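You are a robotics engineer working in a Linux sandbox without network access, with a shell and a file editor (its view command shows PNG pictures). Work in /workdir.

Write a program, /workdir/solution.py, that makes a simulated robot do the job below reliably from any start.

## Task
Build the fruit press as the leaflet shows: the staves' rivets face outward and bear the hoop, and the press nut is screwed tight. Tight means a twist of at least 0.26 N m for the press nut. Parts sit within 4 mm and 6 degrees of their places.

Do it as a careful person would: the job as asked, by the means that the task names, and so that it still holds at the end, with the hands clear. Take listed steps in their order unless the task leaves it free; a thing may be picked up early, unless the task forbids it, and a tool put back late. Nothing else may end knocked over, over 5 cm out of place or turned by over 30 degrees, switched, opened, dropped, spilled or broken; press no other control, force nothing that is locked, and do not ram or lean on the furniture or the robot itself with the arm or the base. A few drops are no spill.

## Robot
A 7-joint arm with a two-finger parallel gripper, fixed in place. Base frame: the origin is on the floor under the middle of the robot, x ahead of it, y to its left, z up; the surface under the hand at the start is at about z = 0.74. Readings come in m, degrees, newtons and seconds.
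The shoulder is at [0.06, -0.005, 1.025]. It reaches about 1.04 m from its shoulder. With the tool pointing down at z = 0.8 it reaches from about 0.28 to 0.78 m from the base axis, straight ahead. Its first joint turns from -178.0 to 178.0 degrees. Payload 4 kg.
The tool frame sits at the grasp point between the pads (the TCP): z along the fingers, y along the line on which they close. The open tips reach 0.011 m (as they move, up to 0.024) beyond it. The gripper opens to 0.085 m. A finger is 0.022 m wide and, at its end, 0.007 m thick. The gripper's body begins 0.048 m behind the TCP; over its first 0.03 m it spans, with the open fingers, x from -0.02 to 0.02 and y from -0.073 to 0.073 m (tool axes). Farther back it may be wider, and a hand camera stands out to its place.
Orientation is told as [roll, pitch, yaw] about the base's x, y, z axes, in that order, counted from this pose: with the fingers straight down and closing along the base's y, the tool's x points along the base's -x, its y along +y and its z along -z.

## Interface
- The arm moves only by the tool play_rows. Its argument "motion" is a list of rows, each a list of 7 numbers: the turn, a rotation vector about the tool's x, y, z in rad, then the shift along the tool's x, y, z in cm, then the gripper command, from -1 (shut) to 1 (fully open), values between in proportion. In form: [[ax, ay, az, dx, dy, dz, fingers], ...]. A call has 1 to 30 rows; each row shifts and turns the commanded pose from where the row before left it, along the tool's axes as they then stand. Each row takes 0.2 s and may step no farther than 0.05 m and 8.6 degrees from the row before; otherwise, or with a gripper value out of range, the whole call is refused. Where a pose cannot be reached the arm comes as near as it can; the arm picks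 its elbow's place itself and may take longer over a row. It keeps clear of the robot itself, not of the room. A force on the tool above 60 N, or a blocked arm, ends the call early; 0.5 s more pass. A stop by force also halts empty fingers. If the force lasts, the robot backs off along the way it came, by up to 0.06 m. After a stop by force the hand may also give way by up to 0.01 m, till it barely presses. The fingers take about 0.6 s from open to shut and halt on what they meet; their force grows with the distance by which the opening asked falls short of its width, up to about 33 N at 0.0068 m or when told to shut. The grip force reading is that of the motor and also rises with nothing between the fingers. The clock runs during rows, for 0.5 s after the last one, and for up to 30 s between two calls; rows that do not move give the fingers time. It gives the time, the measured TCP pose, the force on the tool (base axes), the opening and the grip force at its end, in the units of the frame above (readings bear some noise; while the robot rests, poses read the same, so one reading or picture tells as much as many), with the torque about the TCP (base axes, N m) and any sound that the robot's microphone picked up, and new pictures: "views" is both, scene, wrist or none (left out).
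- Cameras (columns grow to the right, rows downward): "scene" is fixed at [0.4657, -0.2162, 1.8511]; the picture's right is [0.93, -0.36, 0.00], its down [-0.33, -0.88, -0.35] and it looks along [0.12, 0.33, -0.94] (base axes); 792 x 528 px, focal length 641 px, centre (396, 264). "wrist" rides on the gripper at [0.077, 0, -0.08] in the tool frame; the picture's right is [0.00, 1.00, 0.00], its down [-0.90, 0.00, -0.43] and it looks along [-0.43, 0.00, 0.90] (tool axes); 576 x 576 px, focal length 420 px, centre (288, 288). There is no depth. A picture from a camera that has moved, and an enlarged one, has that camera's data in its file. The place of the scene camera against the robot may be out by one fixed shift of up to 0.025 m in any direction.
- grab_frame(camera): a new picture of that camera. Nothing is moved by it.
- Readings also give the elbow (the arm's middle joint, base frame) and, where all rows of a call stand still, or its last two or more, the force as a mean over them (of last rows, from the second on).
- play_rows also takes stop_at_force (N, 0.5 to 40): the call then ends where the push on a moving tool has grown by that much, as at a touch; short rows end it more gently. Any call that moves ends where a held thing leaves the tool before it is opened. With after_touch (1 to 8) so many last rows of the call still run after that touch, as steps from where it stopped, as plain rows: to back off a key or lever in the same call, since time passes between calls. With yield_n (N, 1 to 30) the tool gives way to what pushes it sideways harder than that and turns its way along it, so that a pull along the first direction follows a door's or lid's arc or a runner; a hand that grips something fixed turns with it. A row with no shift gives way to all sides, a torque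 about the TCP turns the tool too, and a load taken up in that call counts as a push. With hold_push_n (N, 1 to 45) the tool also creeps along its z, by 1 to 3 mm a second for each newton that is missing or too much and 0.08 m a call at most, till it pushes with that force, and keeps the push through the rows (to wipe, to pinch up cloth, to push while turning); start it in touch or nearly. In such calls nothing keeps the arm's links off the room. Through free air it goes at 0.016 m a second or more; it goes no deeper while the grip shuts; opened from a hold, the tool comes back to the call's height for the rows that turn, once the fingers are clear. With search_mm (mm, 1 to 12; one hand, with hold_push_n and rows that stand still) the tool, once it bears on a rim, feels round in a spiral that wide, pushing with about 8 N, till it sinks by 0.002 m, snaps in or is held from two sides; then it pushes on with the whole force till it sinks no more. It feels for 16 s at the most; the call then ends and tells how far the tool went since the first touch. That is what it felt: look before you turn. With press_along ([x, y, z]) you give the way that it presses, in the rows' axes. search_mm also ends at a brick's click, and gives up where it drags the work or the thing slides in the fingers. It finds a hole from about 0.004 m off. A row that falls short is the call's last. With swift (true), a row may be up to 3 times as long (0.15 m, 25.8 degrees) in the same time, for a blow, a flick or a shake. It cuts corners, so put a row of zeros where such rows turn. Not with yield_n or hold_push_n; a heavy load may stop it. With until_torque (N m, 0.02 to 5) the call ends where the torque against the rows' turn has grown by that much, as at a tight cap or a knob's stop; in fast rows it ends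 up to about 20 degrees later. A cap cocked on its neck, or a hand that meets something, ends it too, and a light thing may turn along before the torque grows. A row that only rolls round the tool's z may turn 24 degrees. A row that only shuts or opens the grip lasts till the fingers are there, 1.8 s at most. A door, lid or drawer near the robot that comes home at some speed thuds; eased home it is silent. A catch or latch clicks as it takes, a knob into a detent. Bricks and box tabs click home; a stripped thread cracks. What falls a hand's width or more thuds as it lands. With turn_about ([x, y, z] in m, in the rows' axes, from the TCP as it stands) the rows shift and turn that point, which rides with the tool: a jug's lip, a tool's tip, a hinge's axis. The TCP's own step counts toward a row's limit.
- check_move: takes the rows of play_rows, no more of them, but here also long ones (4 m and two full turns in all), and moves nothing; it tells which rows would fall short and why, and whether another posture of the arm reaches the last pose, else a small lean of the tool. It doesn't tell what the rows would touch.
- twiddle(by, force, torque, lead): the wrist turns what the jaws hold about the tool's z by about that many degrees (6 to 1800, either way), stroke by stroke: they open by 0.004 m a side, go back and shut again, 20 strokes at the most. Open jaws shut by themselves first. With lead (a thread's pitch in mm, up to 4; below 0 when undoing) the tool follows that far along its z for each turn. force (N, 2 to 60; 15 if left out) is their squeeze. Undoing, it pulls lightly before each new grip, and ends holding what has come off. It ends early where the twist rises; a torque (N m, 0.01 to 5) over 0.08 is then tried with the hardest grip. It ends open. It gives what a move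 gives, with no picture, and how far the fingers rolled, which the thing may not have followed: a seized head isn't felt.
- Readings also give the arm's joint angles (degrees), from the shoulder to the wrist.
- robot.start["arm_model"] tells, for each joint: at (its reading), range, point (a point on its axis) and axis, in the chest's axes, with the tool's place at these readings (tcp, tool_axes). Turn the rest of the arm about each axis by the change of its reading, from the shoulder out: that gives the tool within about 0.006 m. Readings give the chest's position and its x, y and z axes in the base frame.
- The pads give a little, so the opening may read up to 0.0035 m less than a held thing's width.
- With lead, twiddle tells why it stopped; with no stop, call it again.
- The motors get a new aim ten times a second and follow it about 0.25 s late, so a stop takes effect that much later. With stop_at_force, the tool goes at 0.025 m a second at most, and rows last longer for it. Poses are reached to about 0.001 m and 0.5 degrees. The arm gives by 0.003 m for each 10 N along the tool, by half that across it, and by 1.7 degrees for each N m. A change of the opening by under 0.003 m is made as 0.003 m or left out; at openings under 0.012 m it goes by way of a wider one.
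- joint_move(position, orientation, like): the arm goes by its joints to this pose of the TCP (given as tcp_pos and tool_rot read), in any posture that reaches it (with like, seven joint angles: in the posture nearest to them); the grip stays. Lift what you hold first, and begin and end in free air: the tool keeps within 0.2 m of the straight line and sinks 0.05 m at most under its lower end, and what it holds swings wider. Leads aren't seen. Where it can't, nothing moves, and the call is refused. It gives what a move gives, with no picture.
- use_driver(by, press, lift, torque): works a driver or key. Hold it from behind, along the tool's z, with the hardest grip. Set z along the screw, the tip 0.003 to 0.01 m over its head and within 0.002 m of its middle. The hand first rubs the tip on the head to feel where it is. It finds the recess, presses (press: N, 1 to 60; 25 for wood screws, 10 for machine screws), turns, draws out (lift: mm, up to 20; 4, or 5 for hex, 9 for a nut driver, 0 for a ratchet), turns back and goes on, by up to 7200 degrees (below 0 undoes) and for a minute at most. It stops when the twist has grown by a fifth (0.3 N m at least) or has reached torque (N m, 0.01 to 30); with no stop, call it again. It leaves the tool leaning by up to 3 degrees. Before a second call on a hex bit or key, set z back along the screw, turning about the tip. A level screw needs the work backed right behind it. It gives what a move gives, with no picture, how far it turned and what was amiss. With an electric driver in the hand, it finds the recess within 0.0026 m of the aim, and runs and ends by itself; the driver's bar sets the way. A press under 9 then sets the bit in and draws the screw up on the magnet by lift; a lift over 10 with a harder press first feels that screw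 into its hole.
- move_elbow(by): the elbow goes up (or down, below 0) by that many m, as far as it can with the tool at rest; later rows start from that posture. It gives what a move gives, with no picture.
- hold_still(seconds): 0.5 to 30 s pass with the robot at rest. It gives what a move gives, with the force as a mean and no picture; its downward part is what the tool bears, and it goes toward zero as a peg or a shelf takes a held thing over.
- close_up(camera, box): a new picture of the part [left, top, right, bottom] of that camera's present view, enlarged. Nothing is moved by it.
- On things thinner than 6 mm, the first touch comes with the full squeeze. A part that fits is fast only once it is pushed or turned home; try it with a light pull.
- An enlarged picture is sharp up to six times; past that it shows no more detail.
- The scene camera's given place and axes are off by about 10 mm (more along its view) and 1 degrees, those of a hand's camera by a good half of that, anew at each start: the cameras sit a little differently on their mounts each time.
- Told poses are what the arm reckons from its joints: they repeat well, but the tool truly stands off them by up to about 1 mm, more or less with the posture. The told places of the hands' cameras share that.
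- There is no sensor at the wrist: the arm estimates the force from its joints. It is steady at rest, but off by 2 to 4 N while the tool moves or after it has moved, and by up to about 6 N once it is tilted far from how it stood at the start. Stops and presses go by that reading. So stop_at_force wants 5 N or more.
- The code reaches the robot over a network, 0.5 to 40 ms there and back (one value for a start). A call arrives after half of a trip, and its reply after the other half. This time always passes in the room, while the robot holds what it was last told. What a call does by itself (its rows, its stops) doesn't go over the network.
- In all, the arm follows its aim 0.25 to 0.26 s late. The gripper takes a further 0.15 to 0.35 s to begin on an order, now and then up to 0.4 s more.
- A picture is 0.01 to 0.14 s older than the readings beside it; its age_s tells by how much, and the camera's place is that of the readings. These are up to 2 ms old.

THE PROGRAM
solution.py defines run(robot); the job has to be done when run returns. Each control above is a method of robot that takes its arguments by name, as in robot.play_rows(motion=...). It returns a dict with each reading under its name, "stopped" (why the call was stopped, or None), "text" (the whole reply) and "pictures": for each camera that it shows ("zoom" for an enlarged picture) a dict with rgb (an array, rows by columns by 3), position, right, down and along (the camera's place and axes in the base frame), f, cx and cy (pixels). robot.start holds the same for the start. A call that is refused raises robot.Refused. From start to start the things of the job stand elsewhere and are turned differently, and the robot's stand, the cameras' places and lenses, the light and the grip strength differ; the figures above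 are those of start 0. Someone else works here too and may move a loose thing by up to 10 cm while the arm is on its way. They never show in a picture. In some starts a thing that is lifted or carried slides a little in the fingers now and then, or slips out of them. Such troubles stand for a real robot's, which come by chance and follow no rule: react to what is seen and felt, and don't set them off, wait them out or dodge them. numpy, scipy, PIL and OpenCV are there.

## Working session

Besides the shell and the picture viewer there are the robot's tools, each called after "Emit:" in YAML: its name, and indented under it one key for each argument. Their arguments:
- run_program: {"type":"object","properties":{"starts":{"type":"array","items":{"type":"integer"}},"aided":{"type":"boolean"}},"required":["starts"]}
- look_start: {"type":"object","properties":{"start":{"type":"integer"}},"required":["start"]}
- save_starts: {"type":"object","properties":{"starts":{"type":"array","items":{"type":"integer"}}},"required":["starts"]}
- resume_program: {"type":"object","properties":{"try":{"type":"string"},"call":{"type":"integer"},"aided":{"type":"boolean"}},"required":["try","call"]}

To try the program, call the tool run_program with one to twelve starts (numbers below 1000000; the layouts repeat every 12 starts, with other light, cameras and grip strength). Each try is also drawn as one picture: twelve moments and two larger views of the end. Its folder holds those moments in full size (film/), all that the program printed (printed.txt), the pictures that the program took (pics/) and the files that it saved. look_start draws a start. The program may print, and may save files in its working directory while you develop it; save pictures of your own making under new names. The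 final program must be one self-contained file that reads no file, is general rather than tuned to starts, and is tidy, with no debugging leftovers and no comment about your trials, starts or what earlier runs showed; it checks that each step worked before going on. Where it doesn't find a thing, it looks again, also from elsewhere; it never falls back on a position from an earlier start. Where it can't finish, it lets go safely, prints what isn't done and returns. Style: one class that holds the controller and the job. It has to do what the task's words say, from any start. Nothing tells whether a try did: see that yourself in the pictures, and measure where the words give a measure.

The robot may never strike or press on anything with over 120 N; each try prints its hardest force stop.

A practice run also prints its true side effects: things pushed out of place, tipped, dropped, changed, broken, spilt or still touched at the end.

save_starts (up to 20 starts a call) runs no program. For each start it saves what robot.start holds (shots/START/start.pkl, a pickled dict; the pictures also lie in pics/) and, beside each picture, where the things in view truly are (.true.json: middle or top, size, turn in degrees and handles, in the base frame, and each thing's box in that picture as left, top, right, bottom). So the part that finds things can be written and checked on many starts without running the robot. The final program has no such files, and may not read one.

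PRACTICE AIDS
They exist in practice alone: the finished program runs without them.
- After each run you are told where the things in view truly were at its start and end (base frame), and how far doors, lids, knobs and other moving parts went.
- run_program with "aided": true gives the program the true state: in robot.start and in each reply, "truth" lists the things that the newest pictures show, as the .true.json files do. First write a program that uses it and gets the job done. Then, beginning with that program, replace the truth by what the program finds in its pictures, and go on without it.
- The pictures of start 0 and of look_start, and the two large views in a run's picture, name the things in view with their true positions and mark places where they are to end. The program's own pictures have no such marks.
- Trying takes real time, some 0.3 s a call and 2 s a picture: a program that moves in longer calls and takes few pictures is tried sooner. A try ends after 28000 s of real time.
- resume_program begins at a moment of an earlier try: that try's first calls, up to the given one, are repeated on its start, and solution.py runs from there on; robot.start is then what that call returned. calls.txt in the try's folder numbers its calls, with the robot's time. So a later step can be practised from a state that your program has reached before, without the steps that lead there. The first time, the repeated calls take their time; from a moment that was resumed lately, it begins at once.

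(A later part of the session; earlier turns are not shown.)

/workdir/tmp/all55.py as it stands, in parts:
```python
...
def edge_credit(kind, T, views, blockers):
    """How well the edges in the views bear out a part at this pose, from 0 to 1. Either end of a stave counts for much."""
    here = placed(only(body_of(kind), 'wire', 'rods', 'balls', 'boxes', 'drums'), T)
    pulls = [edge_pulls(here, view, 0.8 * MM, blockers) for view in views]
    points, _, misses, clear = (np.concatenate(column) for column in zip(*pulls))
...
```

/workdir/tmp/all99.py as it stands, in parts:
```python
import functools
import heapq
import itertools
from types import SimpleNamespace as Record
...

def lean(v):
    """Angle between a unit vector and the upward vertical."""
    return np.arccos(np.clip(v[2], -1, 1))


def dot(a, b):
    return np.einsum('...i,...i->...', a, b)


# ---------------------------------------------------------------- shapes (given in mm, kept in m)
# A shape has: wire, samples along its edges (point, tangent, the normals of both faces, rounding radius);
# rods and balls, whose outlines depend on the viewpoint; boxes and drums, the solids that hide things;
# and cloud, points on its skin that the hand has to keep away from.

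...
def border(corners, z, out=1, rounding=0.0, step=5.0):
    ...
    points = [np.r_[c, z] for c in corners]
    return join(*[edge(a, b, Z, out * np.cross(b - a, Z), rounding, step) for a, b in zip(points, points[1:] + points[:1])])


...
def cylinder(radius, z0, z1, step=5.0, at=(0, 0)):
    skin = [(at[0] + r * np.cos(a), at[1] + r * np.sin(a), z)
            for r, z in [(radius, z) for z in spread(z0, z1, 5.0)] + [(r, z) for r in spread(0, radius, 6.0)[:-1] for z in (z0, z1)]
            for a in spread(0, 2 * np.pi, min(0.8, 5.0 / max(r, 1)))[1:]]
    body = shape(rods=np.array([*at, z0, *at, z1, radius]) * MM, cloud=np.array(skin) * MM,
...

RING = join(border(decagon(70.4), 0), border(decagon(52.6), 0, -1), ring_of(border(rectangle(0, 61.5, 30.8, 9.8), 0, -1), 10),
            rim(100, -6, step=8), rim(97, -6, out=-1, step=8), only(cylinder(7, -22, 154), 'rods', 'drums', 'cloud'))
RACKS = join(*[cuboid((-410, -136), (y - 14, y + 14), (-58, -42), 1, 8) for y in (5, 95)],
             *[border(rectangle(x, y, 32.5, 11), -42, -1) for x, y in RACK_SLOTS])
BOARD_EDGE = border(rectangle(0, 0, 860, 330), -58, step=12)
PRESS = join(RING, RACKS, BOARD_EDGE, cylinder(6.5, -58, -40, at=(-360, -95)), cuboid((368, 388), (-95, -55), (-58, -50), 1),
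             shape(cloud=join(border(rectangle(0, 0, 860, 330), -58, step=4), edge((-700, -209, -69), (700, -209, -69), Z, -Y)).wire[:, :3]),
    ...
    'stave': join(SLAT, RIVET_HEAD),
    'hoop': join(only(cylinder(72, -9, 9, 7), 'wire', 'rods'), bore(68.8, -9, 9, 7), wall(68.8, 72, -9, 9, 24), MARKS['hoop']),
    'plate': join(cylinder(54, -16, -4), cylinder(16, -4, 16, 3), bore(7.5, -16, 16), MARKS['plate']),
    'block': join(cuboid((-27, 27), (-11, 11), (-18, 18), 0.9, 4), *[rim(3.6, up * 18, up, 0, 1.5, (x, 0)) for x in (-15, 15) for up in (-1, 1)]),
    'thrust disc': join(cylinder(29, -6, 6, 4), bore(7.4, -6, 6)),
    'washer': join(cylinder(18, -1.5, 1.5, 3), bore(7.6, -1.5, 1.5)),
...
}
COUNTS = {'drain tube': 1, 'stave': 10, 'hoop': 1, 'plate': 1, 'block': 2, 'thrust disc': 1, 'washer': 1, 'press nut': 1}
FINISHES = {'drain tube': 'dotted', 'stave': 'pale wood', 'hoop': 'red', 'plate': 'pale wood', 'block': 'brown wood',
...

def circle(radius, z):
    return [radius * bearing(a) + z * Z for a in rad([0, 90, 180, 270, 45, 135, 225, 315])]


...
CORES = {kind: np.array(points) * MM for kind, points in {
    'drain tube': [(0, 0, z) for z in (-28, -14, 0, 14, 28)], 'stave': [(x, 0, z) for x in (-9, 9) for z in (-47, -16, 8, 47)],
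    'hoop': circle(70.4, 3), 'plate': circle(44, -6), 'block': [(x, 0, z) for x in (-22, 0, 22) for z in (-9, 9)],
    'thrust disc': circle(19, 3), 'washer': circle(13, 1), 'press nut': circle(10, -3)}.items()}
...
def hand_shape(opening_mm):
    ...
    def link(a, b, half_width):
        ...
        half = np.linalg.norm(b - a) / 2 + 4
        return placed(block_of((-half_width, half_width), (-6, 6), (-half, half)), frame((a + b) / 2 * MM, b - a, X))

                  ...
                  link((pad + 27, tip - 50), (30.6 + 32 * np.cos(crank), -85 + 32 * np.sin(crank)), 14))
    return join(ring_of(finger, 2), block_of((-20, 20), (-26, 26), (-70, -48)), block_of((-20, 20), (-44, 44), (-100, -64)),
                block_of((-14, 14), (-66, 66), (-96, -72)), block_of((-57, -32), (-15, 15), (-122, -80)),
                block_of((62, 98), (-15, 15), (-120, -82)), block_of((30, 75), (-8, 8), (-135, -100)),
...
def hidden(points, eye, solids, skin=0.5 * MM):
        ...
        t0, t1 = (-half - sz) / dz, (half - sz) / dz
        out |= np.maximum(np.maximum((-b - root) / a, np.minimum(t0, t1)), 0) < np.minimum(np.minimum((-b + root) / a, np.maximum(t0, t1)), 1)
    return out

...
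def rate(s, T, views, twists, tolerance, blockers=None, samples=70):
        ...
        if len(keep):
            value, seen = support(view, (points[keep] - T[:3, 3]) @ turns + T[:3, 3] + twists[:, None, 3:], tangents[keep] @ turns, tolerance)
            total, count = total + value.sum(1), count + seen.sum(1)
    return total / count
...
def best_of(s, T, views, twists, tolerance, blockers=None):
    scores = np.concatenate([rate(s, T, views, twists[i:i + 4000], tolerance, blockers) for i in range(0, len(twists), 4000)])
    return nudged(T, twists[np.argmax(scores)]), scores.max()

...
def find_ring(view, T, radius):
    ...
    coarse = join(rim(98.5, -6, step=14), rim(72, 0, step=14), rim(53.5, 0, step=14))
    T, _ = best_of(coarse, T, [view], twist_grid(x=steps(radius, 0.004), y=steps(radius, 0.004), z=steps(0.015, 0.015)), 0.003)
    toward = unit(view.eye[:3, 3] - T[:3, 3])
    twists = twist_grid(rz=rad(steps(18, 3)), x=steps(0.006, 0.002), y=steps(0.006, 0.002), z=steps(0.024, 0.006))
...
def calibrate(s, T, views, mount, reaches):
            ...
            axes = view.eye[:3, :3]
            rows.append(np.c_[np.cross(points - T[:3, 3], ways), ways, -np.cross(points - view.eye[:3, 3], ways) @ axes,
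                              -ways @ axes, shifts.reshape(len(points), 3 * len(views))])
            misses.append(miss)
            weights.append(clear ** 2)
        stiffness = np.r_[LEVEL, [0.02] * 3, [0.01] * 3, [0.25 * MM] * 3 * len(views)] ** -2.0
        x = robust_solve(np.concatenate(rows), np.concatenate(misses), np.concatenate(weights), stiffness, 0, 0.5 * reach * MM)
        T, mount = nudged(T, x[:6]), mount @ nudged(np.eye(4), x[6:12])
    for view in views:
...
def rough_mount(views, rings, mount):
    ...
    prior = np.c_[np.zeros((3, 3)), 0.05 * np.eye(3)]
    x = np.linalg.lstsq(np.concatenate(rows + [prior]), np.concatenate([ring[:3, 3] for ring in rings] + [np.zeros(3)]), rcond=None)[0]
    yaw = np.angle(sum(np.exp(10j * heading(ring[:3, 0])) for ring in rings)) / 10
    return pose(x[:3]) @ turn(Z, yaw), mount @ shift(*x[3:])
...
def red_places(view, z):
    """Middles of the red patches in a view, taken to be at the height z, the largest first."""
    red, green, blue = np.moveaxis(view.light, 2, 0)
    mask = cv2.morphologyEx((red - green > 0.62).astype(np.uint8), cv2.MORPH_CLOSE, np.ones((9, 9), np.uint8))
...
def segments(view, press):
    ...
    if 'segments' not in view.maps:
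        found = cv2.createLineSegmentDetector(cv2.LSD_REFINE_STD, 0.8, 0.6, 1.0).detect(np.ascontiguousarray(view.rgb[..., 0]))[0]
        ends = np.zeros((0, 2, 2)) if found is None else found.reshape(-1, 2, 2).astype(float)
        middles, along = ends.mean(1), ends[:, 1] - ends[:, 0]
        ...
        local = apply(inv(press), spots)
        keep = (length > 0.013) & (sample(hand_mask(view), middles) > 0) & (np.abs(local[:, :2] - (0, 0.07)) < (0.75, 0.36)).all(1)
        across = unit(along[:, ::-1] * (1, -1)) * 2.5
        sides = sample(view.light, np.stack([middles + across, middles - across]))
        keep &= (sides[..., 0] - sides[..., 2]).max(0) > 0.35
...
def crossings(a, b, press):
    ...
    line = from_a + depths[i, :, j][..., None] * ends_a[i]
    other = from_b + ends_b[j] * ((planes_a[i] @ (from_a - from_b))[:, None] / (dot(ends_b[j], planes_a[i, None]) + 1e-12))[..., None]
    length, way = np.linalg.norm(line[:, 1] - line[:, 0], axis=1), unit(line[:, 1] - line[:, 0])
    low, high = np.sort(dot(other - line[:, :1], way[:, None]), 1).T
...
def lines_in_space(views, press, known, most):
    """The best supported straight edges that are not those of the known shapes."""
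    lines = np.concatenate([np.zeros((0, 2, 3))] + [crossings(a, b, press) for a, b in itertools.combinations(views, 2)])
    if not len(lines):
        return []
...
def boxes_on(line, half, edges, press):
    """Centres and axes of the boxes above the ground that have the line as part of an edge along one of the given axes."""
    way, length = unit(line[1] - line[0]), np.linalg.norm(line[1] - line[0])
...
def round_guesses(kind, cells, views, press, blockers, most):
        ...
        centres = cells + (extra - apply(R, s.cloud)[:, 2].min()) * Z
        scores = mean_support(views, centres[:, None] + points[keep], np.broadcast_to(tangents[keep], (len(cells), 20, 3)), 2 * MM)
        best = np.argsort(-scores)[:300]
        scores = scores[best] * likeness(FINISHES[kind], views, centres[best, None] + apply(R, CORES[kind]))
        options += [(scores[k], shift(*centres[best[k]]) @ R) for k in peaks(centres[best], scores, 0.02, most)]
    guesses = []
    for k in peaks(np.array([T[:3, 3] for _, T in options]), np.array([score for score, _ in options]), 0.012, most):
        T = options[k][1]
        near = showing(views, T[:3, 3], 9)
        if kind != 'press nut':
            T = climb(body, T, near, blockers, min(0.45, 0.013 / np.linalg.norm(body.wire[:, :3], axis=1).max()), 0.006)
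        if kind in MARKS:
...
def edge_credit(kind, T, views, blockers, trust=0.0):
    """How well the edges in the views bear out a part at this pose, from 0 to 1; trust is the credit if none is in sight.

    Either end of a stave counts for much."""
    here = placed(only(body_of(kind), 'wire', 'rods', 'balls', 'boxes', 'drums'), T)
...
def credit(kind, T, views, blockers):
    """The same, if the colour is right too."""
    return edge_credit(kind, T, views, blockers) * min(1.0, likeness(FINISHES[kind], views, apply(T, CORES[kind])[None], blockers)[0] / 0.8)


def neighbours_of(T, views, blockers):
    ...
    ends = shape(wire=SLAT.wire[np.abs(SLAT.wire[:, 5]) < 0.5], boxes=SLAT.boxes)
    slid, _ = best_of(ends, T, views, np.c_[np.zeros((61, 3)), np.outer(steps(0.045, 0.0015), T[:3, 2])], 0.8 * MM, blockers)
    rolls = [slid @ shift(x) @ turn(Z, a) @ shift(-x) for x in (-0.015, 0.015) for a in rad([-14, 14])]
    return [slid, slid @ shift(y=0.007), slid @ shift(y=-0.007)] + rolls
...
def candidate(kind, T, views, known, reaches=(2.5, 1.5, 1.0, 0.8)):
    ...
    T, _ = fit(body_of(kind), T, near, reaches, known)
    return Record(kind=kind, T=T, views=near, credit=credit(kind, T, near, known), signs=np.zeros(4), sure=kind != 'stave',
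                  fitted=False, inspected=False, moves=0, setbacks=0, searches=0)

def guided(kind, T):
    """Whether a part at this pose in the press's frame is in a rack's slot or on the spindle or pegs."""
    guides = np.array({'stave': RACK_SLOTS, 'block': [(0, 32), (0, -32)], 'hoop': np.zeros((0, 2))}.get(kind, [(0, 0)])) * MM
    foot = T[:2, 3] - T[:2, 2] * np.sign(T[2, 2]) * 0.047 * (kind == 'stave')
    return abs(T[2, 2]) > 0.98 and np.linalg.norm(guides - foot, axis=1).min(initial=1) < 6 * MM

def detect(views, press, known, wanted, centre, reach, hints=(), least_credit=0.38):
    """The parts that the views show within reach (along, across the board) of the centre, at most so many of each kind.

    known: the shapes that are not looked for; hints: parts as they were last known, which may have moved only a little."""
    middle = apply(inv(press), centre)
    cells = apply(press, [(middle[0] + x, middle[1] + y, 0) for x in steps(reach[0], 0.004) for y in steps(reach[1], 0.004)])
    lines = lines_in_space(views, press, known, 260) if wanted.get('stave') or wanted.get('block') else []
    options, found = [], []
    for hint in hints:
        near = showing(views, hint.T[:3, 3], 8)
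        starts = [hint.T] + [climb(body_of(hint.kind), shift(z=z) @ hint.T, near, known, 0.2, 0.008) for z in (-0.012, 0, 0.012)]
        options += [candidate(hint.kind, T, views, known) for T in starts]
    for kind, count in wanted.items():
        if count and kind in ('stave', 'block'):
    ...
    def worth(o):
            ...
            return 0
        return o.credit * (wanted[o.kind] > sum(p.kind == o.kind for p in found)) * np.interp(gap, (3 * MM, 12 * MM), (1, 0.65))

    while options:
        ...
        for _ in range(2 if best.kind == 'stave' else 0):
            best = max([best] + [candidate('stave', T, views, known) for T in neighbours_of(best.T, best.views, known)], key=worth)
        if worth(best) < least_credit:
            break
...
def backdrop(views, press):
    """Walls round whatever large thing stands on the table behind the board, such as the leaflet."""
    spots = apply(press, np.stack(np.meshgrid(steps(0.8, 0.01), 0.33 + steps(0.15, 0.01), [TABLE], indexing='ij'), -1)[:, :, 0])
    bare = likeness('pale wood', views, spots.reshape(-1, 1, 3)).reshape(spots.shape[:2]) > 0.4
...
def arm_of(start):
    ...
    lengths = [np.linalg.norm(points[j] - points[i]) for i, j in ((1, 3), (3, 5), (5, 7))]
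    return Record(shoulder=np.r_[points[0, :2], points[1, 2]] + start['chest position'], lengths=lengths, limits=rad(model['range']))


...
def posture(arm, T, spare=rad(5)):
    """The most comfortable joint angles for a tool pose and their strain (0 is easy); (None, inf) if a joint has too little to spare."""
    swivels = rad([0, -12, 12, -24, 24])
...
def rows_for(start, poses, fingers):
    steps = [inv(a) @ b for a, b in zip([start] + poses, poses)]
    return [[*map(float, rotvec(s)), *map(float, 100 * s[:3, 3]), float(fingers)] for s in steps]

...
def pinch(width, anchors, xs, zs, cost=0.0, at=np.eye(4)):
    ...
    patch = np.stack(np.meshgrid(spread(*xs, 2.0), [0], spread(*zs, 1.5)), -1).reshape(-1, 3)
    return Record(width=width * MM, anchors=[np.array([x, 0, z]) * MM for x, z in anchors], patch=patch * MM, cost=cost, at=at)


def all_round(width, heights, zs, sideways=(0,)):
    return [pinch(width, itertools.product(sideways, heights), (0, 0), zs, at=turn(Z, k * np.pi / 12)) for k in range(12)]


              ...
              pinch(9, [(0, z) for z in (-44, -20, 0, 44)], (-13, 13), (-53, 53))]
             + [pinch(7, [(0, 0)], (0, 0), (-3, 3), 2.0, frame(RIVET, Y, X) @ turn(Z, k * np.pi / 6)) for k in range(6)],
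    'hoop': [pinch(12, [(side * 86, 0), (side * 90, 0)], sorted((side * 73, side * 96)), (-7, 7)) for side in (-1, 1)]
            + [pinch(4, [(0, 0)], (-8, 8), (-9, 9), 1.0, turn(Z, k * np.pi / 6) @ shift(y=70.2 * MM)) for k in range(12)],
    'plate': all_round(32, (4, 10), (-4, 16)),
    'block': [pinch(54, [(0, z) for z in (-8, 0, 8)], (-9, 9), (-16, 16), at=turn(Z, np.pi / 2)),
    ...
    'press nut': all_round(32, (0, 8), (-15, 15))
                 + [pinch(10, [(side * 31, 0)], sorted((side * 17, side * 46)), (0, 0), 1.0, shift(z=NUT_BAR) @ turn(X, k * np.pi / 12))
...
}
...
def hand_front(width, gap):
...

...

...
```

```bash
cd /workdir; cat > tmp/e2.py <<'EOT'
import sys;sys.path.insert(0,'/workdir/dev')
from ed import *
# 10
sub('10','''
import functools
''','''"""Builds the fruit press as its leaflet shows, by the wrist camera and by touch.

The parts are found by fitting their edges to pictures from several sides. Each is then moved in the leaflet's order,
by way of a rack, a free spot or a push where it cannot be grasped as it has to go in, and checked after every step.
"""
import functools
''')
sub('10','''def lean(v):
    """Angle between a unit vector and the upward vertical."""
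    return np.arccos(np.clip(v[2], -1, 1))


''','')
sub('10','''    return np.einsum('...i,...i->...', a, b)
''','''    return np.einsum('...i,...i->...', a, b)


def changed(record, **fields):
    """A copy of a record with some fields set anew."""
    return Record(**{**vars(record), **fields})
''')
# 20
sub('20','''    return join(*[edge(a, b, Z, out * np.cross(b - a, Z), rounding, step) for a, b in zip(points, points[1:] + points[:1])])
''','''    sides = zip(points, points[1:] + points[:1])
    return join(*[edge(a, b, Z, out * np.cross(b - a, Z), rounding, step) for a, b in sides])
''')
sub('20','''    skin = [(at[0] + r * np.cos(a), at[1] + r * np.sin(a), z)
            for r, z in [(radius, z) for z in spread(z0, z1, 5.0)] + [(r, z) for r in spread(0, radius, 6.0)[:-1] for z in (z0, z1)]
            for a in''','''    circles = [(radius, z) for z in spread(z0, z1, 5.0)]
    circles += [(r, z) for r in spread(0, radius, 6.0)[:-1] for z in (z0, z1)]
    skin = [(at[0] + r * np.cos(a), at[1] + r * np.sin(a), z)
            for r, z in circles for a in''')
# 25
cut('25','RING = join(border','RACKS = ','''RING = join(border(decagon(70.4), 0), border(decagon(52.6), 0, -1),
            ring_of(border(rectangle(0, 61.5, 30.8, 9.8), 0, -1), 10),
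            rim(100, -6, step=8), rim(97, -6, out=-1, step=8), only(cylinder(7, -22, 154), 'rods', 'drums', 'cloud'))
''')
cut('25','PRESS = join(RING','\nSLAT = ','''STANDS = join(cylinder(6.5, -58, -40, at=(-360, -95)), cuboid((368, 388), (-95, -55), (-58, -50), 1))
LEDGES = join(border(rectangle(0, 0, 860, 330), -58, step=4), edge((-700, -209, -69), (700, -209, -69), Z, -Y))
PAN = join(ring_of(only(cuboid((-17, 17), (52.6, 70.4), (-22, 0)), 'cloud'), 10), wall(97, 100, -23, -6, 32),
           only(cylinder(94, -30, -22), 'drums', 'cloud'),
           only(cuboid((-5, 5), (-131, -98), (-32, -13)), 'boxes', 'cloud'))
FOOT = join(cuboid((-12, 12), (92, 114), (-58, -50), 1), cuboid((-12, 12), (70, 92), (-58, -30), 1))
PRESS = join(RING, RACKS, BOARD_EDGE, STANDS, shape(cloud=LEDGES.wire[:, :3]), PAN,
             ring_of(only(FOOT, 'boxes', 'cloud'), 3),
             block_of((-430, 430), (-165, 165), (-69, -58)), block_of((-800, 800), (-209, 500), (-100, -69)))
''')
sub('25',"bore(68.8, -9, 9, 7), wall(68.8, 72, -9, 9, 24), MARKS['hoop']),","bore(68.8, -9, 9, 7), wall(68.8, 72, -9, 9, 24),\n                 MARKS['hoop']),")
sub('25',"(-18, 18), 0.9, 4), *[rim(3.6","(-18, 18), 0.9, 4),\n                  *[rim(3.6")
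cut('25',"COUNTS = {","\n\ndef circle",'''# The parts in the leaflet's order.
COUNTS = {'drain tube': 1, 'stave': 10, 'hoop': 1, 'plate': 1, 'block': 2, 'thrust disc': 1, 'washer': 1,
          'press nut': 1}
FINISHES = {'drain tube': 'dotted', 'stave': 'pale wood', 'hoop': 'red', 'plate': 'pale wood', 'block': 'brown wood',
            'thrust disc': 'iron', 'washer': 'brass', 'press nut': 'red'}


def shapes_of(parts):
    """The parts as one shape, each where it lies."""
    return join(*[placed(SHAPES[p.kind], p.T) for p in parts])
''')
sub('25',"for z in (-28, -14, 0, 14, 28)], 'stave'","for z in (-28, -14, 0, 14, 28)],\n    'stave'")
cut('25',"        return placed(block_of((-half_width","    return join(ring_of(finger",'''        bar = block_of((-half_width, half_width), (-6, 6), (-half, half))
        return placed(bar, frame((a + b) / 2 * MM, b - a, X))

    finger = join(block_of((-11, 11), (pad, pad + 7), (tip - 38, tip)),
                  block_of((-7.5, 7.5), (pad + 7, pad + 13.5), (tip - 38, tip - 6)),
                  link((pad + 8, tip - 44), (pad + 27, tip - 49), 14), link((pad + 6, tip - 54), (13, -80), 19.5),
                  link((pad + 27, tip - 50), (30.6 + 32 * np.cos(crank), -85 + 32 * np.sin(crank)), 14))
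''')
sub('25',"    return join(ring_of(finger, 2), block_of((-20, 20), (-26, 26)","    return join(ring_of(finger, 2),\n                block_of((-20, 20), (-26, 26)")
# 30
sub('30','''        out |= np.maximum(np.maximum((-b - root) / a, np.minimum(t0, t1)), 0) < np.minimum(np.minimum((-b + root) / a, np.maximum(t0, t1)), 1)
''','''        enter, leave = np.maximum((-b - root) / a, np.minimum(t0, t1)), np.minimum((-b + root) / a, np.maximum(t0, t1))
        out |= np.maximum(enter, 0) < np.minimum(leave, 1)
''')
# 32
sub('32','''            value, seen = support(view, (points[keep] - T[:3, 3]) @ turns + T[:3, 3] + twists[:, None, 3:], tangents[keep] @ turns, tolerance)
''','''            moved = (points[keep] - T[:3, 3]) @ turns + T[:3, 3] + twists[:, None, 3:]
            value, seen = support(view, moved, tangents[keep] @ turns, tolerance)
''')
sub('32','''    scores = np.concatenate([rate(s, T, views, twists[i:i + 4000], tolerance, blockers) for i in range(0, len(twists), 4000)])
''','''    batches = (twists[i:i + 4000] for i in range(0, len(twists), 4000))
    scores = np.concatenate([rate(s, T, views, batch, tolerance, blockers) for batch in batches])
''')
sub('32','''    T, _ = best_of(coarse, T, [view], twist_grid(x=steps(radius, 0.004), y=steps(radius, 0.004), z=steps(0.015, 0.015)), 0.003)
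''','''    shifts = twist_grid(x=steps(radius, 0.004), y=steps(radius, 0.004), z=steps(0.015, 0.015))
    T, _ = best_of(coarse, T, [view], shifts, 0.003)
''')
sub('32','''            rows.append(np.c_[np.cross(points - T[:3, 3], ways), ways, -np.cross(points - view.eye[:3, 3], ways) @ axes,
                              -ways @ axes, shifts.reshape(len(points), 3 * len(views))])
''','''            rows.append(np.c_[np.cross(points - T[:3, 3], ways), ways,
                              -np.cross(points - view.eye[:3, 3], ways) @ axes, -ways @ axes,
                              shifts.reshape(len(points), 3 * len(views))])
''')
sub('32','''        x = robust_solve(np.concatenate(rows), np.concatenate(misses), np.concatenate(weights), stiffness, 0, 0.5 * reach * MM)
''','''        x = robust_solve(*map(np.concatenate, (rows, misses, weights)), stiffness, 0, 0.5 * reach * MM)
''')
sub('32','''    x = np.linalg.lstsq(np.concatenate(rows + [prior]), np.concatenate([ring[:3, 3] for ring in rings] + [np.zeros(3)]), rcond=None)[0]
''','''    places = np.concatenate([ring[:3, 3] for ring in rings] + [np.zeros(3)])
    x = np.linalg.lstsq(np.concatenate(rows + [prior]), places, rcond=None)[0]
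''')
sub('34',"red, green, blue = np","red, green, _ = np")
# 36
sub('36','''        found = cv2.createLineSegmentDetector(cv2.LSD_REFINE_STD, 0.8, 0.6, 1.0).detect(np.ascontiguousarray(view.rgb[..., 0]))[0]
''','''        detector = cv2.createLineSegmentDetector(cv2.LSD_REFINE_STD, 0.8, 0.6, 1.0)
        found = detector.detect(np.ascontiguousarray(view.rgb[..., 0]))[0]
''')
sub('36','''        keep = (length > 0.013) & (sample(hand_mask(view), middles) > 0) & (np.abs(local[:, :2] - (0, 0.07)) < (0.75, 0.36)).all(1)
''','''        keep = (length > 0.013) & (sample(hand_mask(view), middles) > 0)
        keep &= (np.abs(local[:, :2] - (0, 0.07)) < (0.75, 0.36)).all(1)
''')
sub('36','''    other = from_b + ends_b[j] * ((planes_a[i] @ (from_a - from_b))[:, None] / (dot(ends_b[j], planes_a[i, None]) + 1e-12))[..., None]
''','''    other_depths = (planes_a[i] @ (from_a - from_b))[:, None] / (dot(ends_b[j], planes_a[i, None]) + 1e-12)
    other = from_b + ends_b[j] * other_depths[..., None]
''')
sub('36','''    lines = np.concatenate([np.zeros((0, 2, 3))] + [crossings(a, b, press) for a, b in itertools.combinations(views, 2)])
''','''    pairs = itertools.combinations(views, 2)
    lines = np.concatenate([np.zeros((0, 2, 3))] + [crossings(a, b, press) for a, b in pairs])
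''')
sub('36','''"""Centres and axes of the boxes above the ground that have the line as part of an edge along one of the given axes."""''','''"""Centres and axes of the boxes above the ground that have the line in an edge along one of the given axes."""''')
sub('36','''        scores = mean_support(views, centres[:, None] + points[keep], np.broadcast_to(tangents[keep], (len(cells), 20, 3)), 2 * MM)
''','''        ways = np.broadcast_to(tangents[keep], (len(cells), 20, 3))
        scores = mean_support(views, centres[:, None] + points[keep], ways, 2 * MM)
''')
sub('36','''    guesses = []
    for k in peaks(np.array([T[:3, 3] for _, T in options]), np.array([score for score, _ in options]), 0.012, most):
''','''    guesses, tilt = [], min(0.45, 0.013 / np.linalg.norm(body.wire[:, :3], axis=1).max())
    for k in peaks(np.array([T[:3, 3] for _, T in options]), np.array([score for score, _ in options]), 0.012, most):
''')
sub('36',"blockers, min(0.45, 0.013 / np.linalg.norm(body.wire[:, :3], axis=1).max()), 0.006)","blockers, tilt, 0.006)")
sub('36','''"""How well the edges in the views bear out a part at this pose, from 0 to 1; trust is the credit if none is in sight.

    Either end of a stave counts for much."""''','''"""How well the edges in the views bear out a part at this pose, from 0 to 1.

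    trust is the credit if none is in sight. Either end of a stave counts for much."""''')
sub('36','''    return edge_credit(kind, T, views, blockers) * min(1.0, likeness(FINISHES[kind], views, apply(T, CORES[kind])[None], blockers)[0] / 0.8)
''','''    alike = likeness(FINISHES[kind], views, apply(T, CORES[kind])[None], blockers)[0]
    return edge_credit(kind, T, views, blockers) * min(1.0, alike / 0.8)
''')
sub('36','''    slid, _ = best_of(ends, T, views, np.c_[np.zeros((61, 3)), np.outer(steps(0.045, 0.0015), T[:3, 2])], 0.8 * MM, blockers)
''','''    slides = np.c_[np.zeros((61, 3)), np.outer(steps(0.045, 0.0015), T[:3, 2])]
    slid, _ = best_of(ends, T, views, slides, 0.8 * MM, blockers)
''')
sub('36','''    return Record(kind=kind, T=T, views=near, credit=credit(kind, T, near, known), signs=np.zeros(4), sure=kind != 'stave',
                  fitted=False,''','''    return Record(kind=kind, T=T, views=near, credit=credit(kind, T, near, known), signs=np.zeros(4),
                  sure=kind != 'stave', fitted=False,''')
sub('36','''    guides = np.array({'stave': RACK_SLOTS, 'block': [(0, 32), (0, -32)], 'hoop': np.zeros((0, 2))}.get(kind, [(0, 0)])) * MM
''','''    guides = {'stave': RACK_SLOTS, 'block': [(0, 32), (0, -32)], 'hoop': np.zeros((0, 2))}.get(kind, [(0, 0)])
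''')
sub('36',"np.linalg.norm(guides - foot, axis=1)","np.linalg.norm(np.array(guides) * MM - foot, axis=1)")
sub('36','''"""The parts that the views show within reach (along, across the board) of the centre, at most so many of each kind.

    known: the shapes that are not looked for; hints: parts as they were last known, which may have moved only a little."""''','''"""The parts that the views show within reach (along, across the board) of the centre.

    known: the shapes that are not looked for; wanted: at most how many of each kind;
    hints: parts as they were last known, which may have moved only a little."""''')
sub('36','''    cells = apply(press, [(middle[0] + x, middle[1] + y, 0) for x in steps(reach[0], 0.004) for y in steps(reach[1], 0.004)])
''','''    cells = apply(press, [(middle[0] + x, middle[1] + y, 0)
                          for x in steps(reach[0], 0.004) for y in steps(reach[1], 0.004)])
''')
sub('36','''        starts = [hint.T] + [climb(body_of(hint.kind), shift(z=z) @ hint.T, near, known, 0.2, 0.008) for z in (-0.012, 0, 0.012)]
        options += [candidate(hint.kind, T, views, known) for T in starts]
''','''        starts = [climb(body_of(hint.kind), shift(z=z) @ hint.T, near, known, 0.2, 0.008) for z in (-0.012, 0, 0.012)]
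        options += [candidate(hint.kind, T, views, known) for T in [hint.T] + starts]
''')
sub('36','''        return o.credit * (wanted[o.kind] > sum(p.kind == o.kind for p in found)) * np.interp(gap, (3 * MM, 12 * MM), (1, 0.65))
''','''        lacking = wanted[o.kind] > sum(p.kind == o.kind for p in found)
        return o.credit * lacking * np.interp(gap, (3 * MM, 12 * MM), (1, 0.65))
''')
sub('36','''            best = max([best] + [candidate('stave', T, views, known) for T in neighbours_of(best.T, best.views, known)], key=worth)
''','''            rivals = [candidate('stave', T, views, known) for T in neighbours_of(best.T, best.views, known)]
            best = max([best] + rivals, key=worth)
''')
cut('36',"    spots = apply(press, np.stack(np.meshgrid(steps(0.8, 0.01)",None,'''    grid = np.meshgrid(steps(0.8, 0.01), 0.33 + steps(0.15, 0.01), [TABLE], indexing='ij')
    spots, square = apply(press, np.stack(grid, -1)[:, :, 0]), np.ones((3, 3), np.uint8)
    margin = {'borderType': cv2.BORDER_CONSTANT, 'borderValue': 0}
    bare = likeness('pale wood', views, spots.reshape(-1, 1, 3)).reshape(spots.shape[:2]) > 0.4
    taken = cv2.morphologyEx((~bare).astype(np.uint8), cv2.MORPH_CLOSE, square)
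    taken = cv2.dilate(cv2.morphologyEx(taken, cv2.MORPH_OPEN, np.ones((11, 9), np.uint8), **margin), square)
    walls, roof = spots[taken > cv2.erode(taken, square, **margin)], spots[::2, ::2][taken[::2, ::2] > 0] + 0.3 * Z
    return shape(cloud=np.concatenate([walls + z * Z for z in np.arange(0.005, 0.31, 0.015)] + [roof]))
''')
# 40
sub('40','''    return Record(shoulder=np.r_[points[0, :2], points[1, 2]] + start['chest position'], lengths=lengths, limits=rad(model['range']))
''','''    shoulder = np.r_[points[0, :2], points[1, 2]] + start['chest position']
    return Record(shoulder=shoulder, lengths=lengths, limits=rad(model['range']))
''')
sub('40','''"""The most comfortable joint angles for a tool pose and their strain (0 is easy); (None, inf) if a joint has too little to spare."""''','''"""The most comfortable joint angles for a tool pose and their strain (0 is easy).

    Gives (None, inf) if a joint has too little to spare."""''')
sub('40','''    steps = [inv(a) @ b for a, b in zip([start] + poses, poses)]
    return [[*map(float, rotvec(s)), *map(float, 100 * s[:3, 3]), float(fingers)] for s in steps]''','''    moves = [inv(a) @ b for a, b in zip([start] + poses, poses)]
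    return [[*map(float, rotvec(move)), *map(float, 100 * move[:3, 3]), float(fingers)] for move in moves]''')
# 45
sub('45','''    return Record(width=width * MM, anchors=[np.array([x, 0, z]) * MM for x, z in anchors], patch=patch * MM, cost=cost, at=at)
''','''    anchors = [np.array([x, 0, z]) * MM for x, z in anchors]
    return Record(width=width * MM, anchors=anchors, patch=patch * MM, cost=cost, at=at)
''')
sub('45','''    return [pinch(width, itertools.product(sideways, heights), (0, 0), zs, at=turn(Z, k * np.pi / 12)) for k in range(12)]
''','''    anchors = list(itertools.product(sideways, heights))
    return [pinch(width, anchors, (0, 0), zs, at=turn(Z, k * np.pi / 12)) for k in range(12)]
''')
sub('45','''             + [pinch(7, [(0, 0)], (0, 0), (-3, 3), 2.0, frame(RIVET, Y, X) @ turn(Z, k * np.pi / 6)) for k in range(6)],''','''             + [pinch(7, [(0, 0)], (0, 0), (-3, 3), 2.0, frame(RIVET, Y, X) @ turn(Z, k * np.pi / 6))
                for k in range(6)],''')
sub('45','''            + [pinch(4, [(0, 0)], (-8, 8), (-9, 9), 1.0, turn(Z, k * np.pi / 6) @ shift(y=70.2 * MM)) for k in range(12)],''','''            + [pinch(4, [(0, 0)], (-8, 8), (-9, 9), 1.0, turn(Z, k * np.pi / 6) @ shift(y=70.2 * MM))
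               for k in range(12)],''')
sub('45',"sorted((side * 17, side * 46)), (0, 0), 1.0, shift(z=NUT_BAR) @ turn(X, k * np.pi / 12))\n                    for side","sorted((side * 17, side * 46)), (0, 0), 1.0,\n                          shift(z=NUT_BAR) @ turn(X, k * np.pi / 12)) for side")
sub('45','''        front = np.maximum(front, np.where(np.linalg.norm(spots, axis=-1) < drum[7] + 6 * MM, drum[2] + drum[6] + 6 * MM, -9))
''','''        covered = np.linalg.norm(spots, axis=-1) < drum[7] + 6 * MM
        front = np.maximum(front, np.where(covered, drum[2] + drum[6] + 6 * MM, -9))
''')
sub('45','''"""Poses in the part's frame, widths and costs at each depth of those grasps that the part itself leaves room for."""''','''"""Poses in the part's frame, widths, and costs at each depth, of the grasps that the part leaves room for."""''')
sub('45',"widths=[r[1] for r in rows], costs=","widths=[r[1] for r in rows],\n                  costs=")
sub('45','''            costs = width / 0.03 + np.linalg.norm(anchor - T[:3, 3]) / 0.06 + 3 * np.exp(-below / (4 * MM)) + below / 0.1
            rows.append((inv(T) @ G @ shift(0, across.min() + np.ptp(across) / 2, -fingertip(width)), width, np.where(below > 2.4 * MM, costs, np.inf)))
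''','''            lever = np.linalg.norm(anchor - T[:3, 3])
            costs = width / 0.03 + lever / 0.06 + 3 * np.exp(-below / (4 * MM)) + below / 0.1
            grasp = inv(T) @ G @ shift(0, across.min() + np.ptp(across) / 2, -fingertip(width))
            rows.append((grasp, width, np.where(below > 2.4 * MM, costs, np.inf)))
''')
sub('45','''"""The ways to push a part along the ground: the spot on its side, the way into that side, and the way of the push."""''','''"""The ways to push a part along the ground: the spot on its side, the way into that side, and the push's way."""''')
sub('45','''"""Poses, the better ones first, from which the shut fingertips can push a part below the spot, with a short run-up."""''','''"""Poses, the better ones first, from which the shut fingertips can push a part below the spot, with a run-up."""''')
sub('45','''    for oblique, height, slant, k in itertools.product((0, 0.5), heights, rad([0, 20, -20, 40, -40, 55, -55]), range(4)):
''','''    slants = rad([0, 20, -20, 40, -40, 55, -55])
    for oblique, height, slant, k in itertools.product((0, 0.5), heights, slants, range(4)):
''')
sub('45',"(the nut on the start of the thread), and the height","(the nut on the start of the thread),\n# and the height")
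sub('45','''"""Whether a part can go from T through the poses and gain this room from the things, other than one that it is seated in."""''','''"""Whether a part can go from T through the poses and gain this room from the things that it is not seated in."""''')
sub('45','''        if gap > -5 * MM and any(gap_between(kind, P, s) < min(gap - 1.2 * MM + 0.15 * (P - T)[2, 3], room) for P in poses):
''','''        rubs = (gap_between(kind, P, s) < min(gap - 1.2 * MM + 0.15 * (P - T)[2, 3], room) for P in poses)
        if gap > -5 * MM and any(rubs):
''')
sub('45','''    for room, first in itertools.product((3 * MM, 0.5 * MM), [0.012 * Z] + [way * far for far in (0.025, 0.05, 0.08) for way in slants]):
''','''    firsts = [0.012 * Z] + [way * far for far in (0.025, 0.05, 0.08) for way in slants]
    for room, first in itertools.product((3 * MM, 0.5 * MM), firsts):
''')
sub('45',"(-3.2, 0), (2, 2)","(-3.2, 0),\n          (2, 2)")
EOT
python3 tmp/e2.py; awk 'length>120{print substr(FILENAME,5,2)":"FNR": "$0}' src/[1-4]*.py
```

```text
20:57:     return join(*[edge(a, b, Z, out * np.cross(b - a, Z), rounding, step) for a, b in zip(points, points[1:] + points[:1])])
20:83:             for r, z in [(radius, z) for z in spread(z0, z1, 5.0)] + [(r, z) for r in spread(0, radius, 6.0)[:-1] for z in (z0, z1)]
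25:18: RING = join(border(decagon(70.4), 0), border(decagon(52.6), 0, -1), ring_of(border(rectangle(0, 61.5, 30.8, 9.8), 0, -1), 10),
25:23: PRESS = join(RING, RACKS, BOARD_EDGE, cylinder(6.5, -58, -40, at=(-360, -95)), cuboid((368, 388), (-95, -55), (-58, -50), 1),
25:24:              shape(cloud=join(border(rectangle(0, 0, 860, 330), -58, step=4), edge((-700, -209, -69), (700, -209, -69), Z, -Y)).wire[:, :3]),
25:26:              only(cylinder(94, -30, -22), 'drums', 'cloud'), only(cuboid((-5, 5), (-131, -98), (-32, -13)), 'boxes', 'cloud'),
25:27:              ring_of(only(join(cuboid((-12, 12), (92, 114), (-58, -50), 1), cuboid((-12, 12), (70, 92), (-58, -30), 1)), 'boxes', 'cloud'), 3),
25:40:     'hoop': join(only(cylinder(72, -9, 9, 7), 'wire', 'rods'), bore(68.8, -9, 9, 7), wall(68.8, 72, -9, 9, 24), MARKS['hoop']),
25:42:     'block': join(cuboid((-27, 27), (-11, 11), (-18, 18), 0.9, 4), *[rim(3.6, up * 18, up, 0, 1.5, (x, 0)) for x in (-15, 15) for up in (-1, 1)]),
25:47: COUNTS = {'drain tube': 1, 'stave': 10, 'hoop': 1, 'plate': 1, 'block': 2, 'thrust disc': 1, 'washer': 1, 'press nut': 1}
25:58:     'drain tube': [(0, 0, z) for z in (-28, -14, 0, 14, 28)], 'stave': [(x, 0, z) for x in (-9, 9) for z in (-47, -16, 8, 47)],
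25:81:     finger = join(block_of((-11, 11), (pad, pad + 7), (tip - 38, tip)), block_of((-7.5, 7.5), (pad + 7, pad + 13.5), (tip - 38, tip - 6)),
25:84:     return join(ring_of(finger, 2), block_of((-20, 20), (-26, 26), (-70, -48)), block_of((-20, 20), (-44, 44), (-100, -64)),
30:78:         out |= np.maximum(np.maximum((-b - root) / a, np.minimum(t0, t1)), 0) < np.minimum(np.minimum((-b + root) / a, np.maximum(t0, t1)), 1)
32:61:             value, seen = support(view, (points[keep] - T[:3, 3]) @ turns + T[:3, 3] + twists[:, None, 3:], tangents[keep] @ turns, tolerance)
32:71:     scores = np.concatenate([rate(s, T, views, twists[i:i + 4000], tolerance, blockers) for i in range(0, len(twists), 4000)])
32:85:     T, _ = best_of(coarse, T, [view], twist_grid(x=steps(radius, 0.004), y=steps(radius, 0.004), z=steps(0.015, 0.015)), 0.003)
32:108:         x = robust_solve(np.concatenate(rows), np.concatenate(misses), np.concatenate(weights), stiffness, 0, 0.5 * reach * MM)
32:120:     x = np.linalg.lstsq(np.concatenate(rows + [prior]), np.concatenate([ring[:3, 3] for ring in rings] + [np.zeros(3)]), rcond=None)[0]
36:62:         found = cv2.createLineSegmentDetector(cv2.LSD_REFINE_STD, 0.8, 0.6, 1.0).detect(np.ascontiguousarray(view.rgb[..., 0]))[0]
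36:68:         keep = (length > 0.013) & (sample(hand_mask(view), middles) > 0) & (np.abs(local[:, :2] - (0, 0.07)) < (0.75, 0.36)).all(1)
36:86:     other = from_b + ends_b[j] * ((planes_a[i] @ (from_a - from_b))[:, None] / (dot(ends_b[j], planes_a[i, None]) + 1e-12))[..., None]
36:110:     lines = np.concatenate([np.zeros((0, 2, 3))] + [crossings(a, b, press) for a, b in itertools.combinations(views, 2)])
36:151:     """Centres and axes of the boxes above the ground that have the line as part of an edge along one of the given axes."""
36:210:     for R, extra in itertools.product([np.eye(4)] + [turn(Z, a) @ turn(Y, np.pi / 2) for a in lying], (0, 0.008, 0.017)):
36:216:         scores = mean_support(views, centres[:, None] + points[keep], np.broadcast_to(tangents[keep], (len(cells), 20, 3)), 2 * MM)
36:244:     """How well the edges in the views bear out a part at this pose, from 0 to 1; trust is the credit if none is in sight.
36:261:     return edge_credit(kind, T, views, blockers) * min(1.0, likeness(FINISHES[kind], views, apply(T, CORES[kind])[None], blockers)[0] / 0.8)
36:267:     slid, _ = best_of(ends, T, views, np.c_[np.zeros((61, 3)), np.outer(steps(0.045, 0.0015), T[:3, 2])], 0.8 * MM, blockers)
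36:312:     return Record(kind=kind, T=T, views=near, credit=credit(kind, T, near, known), signs=np.zeros(4), sure=kind != 'stave',
36:318:     guides = np.array({'stave': RACK_SLOTS, 'block': [(0, 32), (0, -32)], 'hoop': np.zeros((0, 2))}.get(kind, [(0, 0)])) * MM
36:326:     known: the shapes that are not looked for; hints: parts as they were last known, which may have moved only a little."""
36:328:     cells = apply(press, [(middle[0] + x, middle[1] + y, 0) for x in steps(reach[0], 0.004) for y in steps(reach[1], 0.004)])
36:333:         starts = [hint.T] + [climb(body_of(hint.kind), shift(z=z) @ hint.T, near, known, 0.2, 0.008) for z in (-0.012, 0, 0.012)]
36:350:         return o.credit * (wanted[o.kind] > sum(p.kind == o.kind for p in found)) * np.interp(gap, (3 * MM, 12 * MM), (1, 0.65))
36:357:             best = max([best] + [candidate('stave', T, views, known) for T in neighbours_of(best.T, best.views, known)], key=worth)
36:373:     spots = apply(press, np.stack(np.meshgrid(steps(0.8, 0.01), 0.33 + steps(0.15, 0.01), [TABLE], indexing='ij'), -1)[:, :, 0])
36:376:     taken = cv2.morphologyEx(taken, cv2.MORPH_OPEN, np.ones((11, 9), np.uint8), borderType=cv2.BORDER_CONSTANT, borderValue=0)
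36:379:     return shape(cloud=np.concatenate([walls + z * Z for z in np.arange(0.005, 0.31, 0.015)] + [spots[::2, ::2][taken[::2, ::2] > 0] + 0.3 * Z]))
40:17:     return Record(shoulder=np.r_[points[0, :2], points[1, 2]] + start['chest position'], lengths=lengths, limits=rad(model['range']))
40:56:     """The most comfortable joint angles for a tool pose and their strain (0 is easy); (None, inf) if a joint has too little to spare."""
45:16:     return Record(width=width * MM, anchors=[np.array([x, 0, z]) * MM for x, z in anchors], patch=patch * MM, cost=cost, at=at)
45:20:     return [pinch(width, itertools.product(sideways, heights), (0, 0), zs, at=turn(Z, k * np.pi / 12)) for k in range(12)]
45:27:              + [pinch(7, [(0, 0)], (0, 0), (-3, 3), 2.0, frame(RIVET, Y, X) @ turn(Z, k * np.pi / 6)) for k in range(6)],
45:29:             + [pinch(4, [(0, 0)], (-8, 8), (-9, 9), 1.0, turn(Z, k * np.pi / 6) @ shift(y=70.2 * MM)) for k in range(12)],
45:37:                  + [pinch(10, [(side * 31, 0)], sorted((side * 17, side * 46)), (0, 0), 1.0, shift(z=NUT_BAR) @ turn(X, k * np.pi / 12))
45:57:         front = np.maximum(front, np.where(np.linalg.norm(spots, axis=-1) < drum[7] + 6 * MM, drum[2] + drum[6] + 6 * MM, -9))
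45:89:     """Poses in the part's frame, widths and costs at each depth of those grasps that the part itself leaves room for."""
45:93:     return Record(poses=np.reshape([r[0] for r in rows], (-1, 4, 4)), widths=[r[1] for r in rows], costs=np.reshape([r[2] for r in rows], (-1, len(DEPTHS))))
45:126:             costs = width / 0.03 + np.linalg.norm(anchor - T[:3, 3]) / 0.06 + 3 * np.exp(-below / (4 * MM)) + below / 0.1
45:127:             rows.append((inv(T) @ G @ shift(0, across.min() + np.ptp(across) / 2, -fingertip(width)), width, np.where(below > 2.4 * MM, costs, np.inf)))
45:132:     """The ways to push a part along the ground: the spot on its side, the way into that side, and the way of the push."""
45:163:     """Poses, the better ones first, from which the shut fingertips can push a part below the spot, with a short run-up."""
45:166:     for oblique, height, slant, k in itertools.product((0, 0.5), heights, rad([0, 20, -20, 40, -40, 55, -55]), range(4)):
45:185: # Height of each part's middle when it is set down in the press (the nut on the start of the thread), and the height at which its underside first meets what guides it.
45:222:     """Whether a part can go from T through the poses and gain this room from the things, other than one that it is seated in."""
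45:225:         if gap > -5 * MM and any(gap_between(kind, P, s) < min(gap - 1.2 * MM + 0.15 * (P - T)[2, 3], room) for P in poses):
45:233:     for room, first in itertools.product((3 * MM, 0.5 * MM), [0.012 * Z] + [way * far for far in (0.025, 0.05, 0.08) for way in slants]):
45:241: PROBES = [(0, 0), (0, 0), (1.6, 0), (-1.6, 0), (0, 1.3), (0, -1.3), (3.2, 0), (-3.2, 0), (2, 2), (-2, -2), (2, -2), (-2, 2)]Traceback (most recent call last):
  File "/workdir/tmp/e2.py", line 4, in <module>
    sub('10','''
    ~~~^^^^^^^^^
    import functools
    ^^^^^^^^^^^^^^^^
    ...<5 lines>...
    import functools
    ^^^^^^^^^^^^^^^^
    ''')
    ^^^^
  File "/workdir/dev/ed.py", line 3, in sub
    t=open(f).read();assert t.count(a)==1,(f,t.count(a),a);open(f,'w').write(t.replace(a,b))
                            ^^^^^^^^^^^^^
AssertionError: ('/workdir/src/10_math.py', 0, '\nimport functools\n')
```

```bash
cd /workdir; head -3 src/10_math.py | cat -A | head -3; python3 - <<'EOT'
t=open('tmp/e2.py').read()
t=t.replace("sub('10','''\nimport functools\n''',","sub('10','''import functools\n''',")
t+='''
sub('36',"""    lying = np.arange(12) * np.pi / 12 if kind == 'drain tube' else []
    options = []
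    for R, extra in itertools.product([np.eye(4)] + [turn(Z, a) @ turn(Y, np.pi / 2) for a in lying], (0, 0.008, 0.017)):
""","""    lying = [turn(Z, k * np.pi / 12) @ turn(Y, np.pi / 2) for k in range(12) if kind == 'drain tube']
    options = []
    for R, extra in itertools.product([np.eye(4)] + lying, (0, 0.008, 0.017)):
""")
'''
open('tmp/e2.py','w').write(t)
EOT
python3 tmp/e2.py; awk 'length>120{print substr(FILENAME,5,2)":"FNR": "$0}' src/[1-4]*.py
```

```text
import functools$
import heapq$
import itertools$
```

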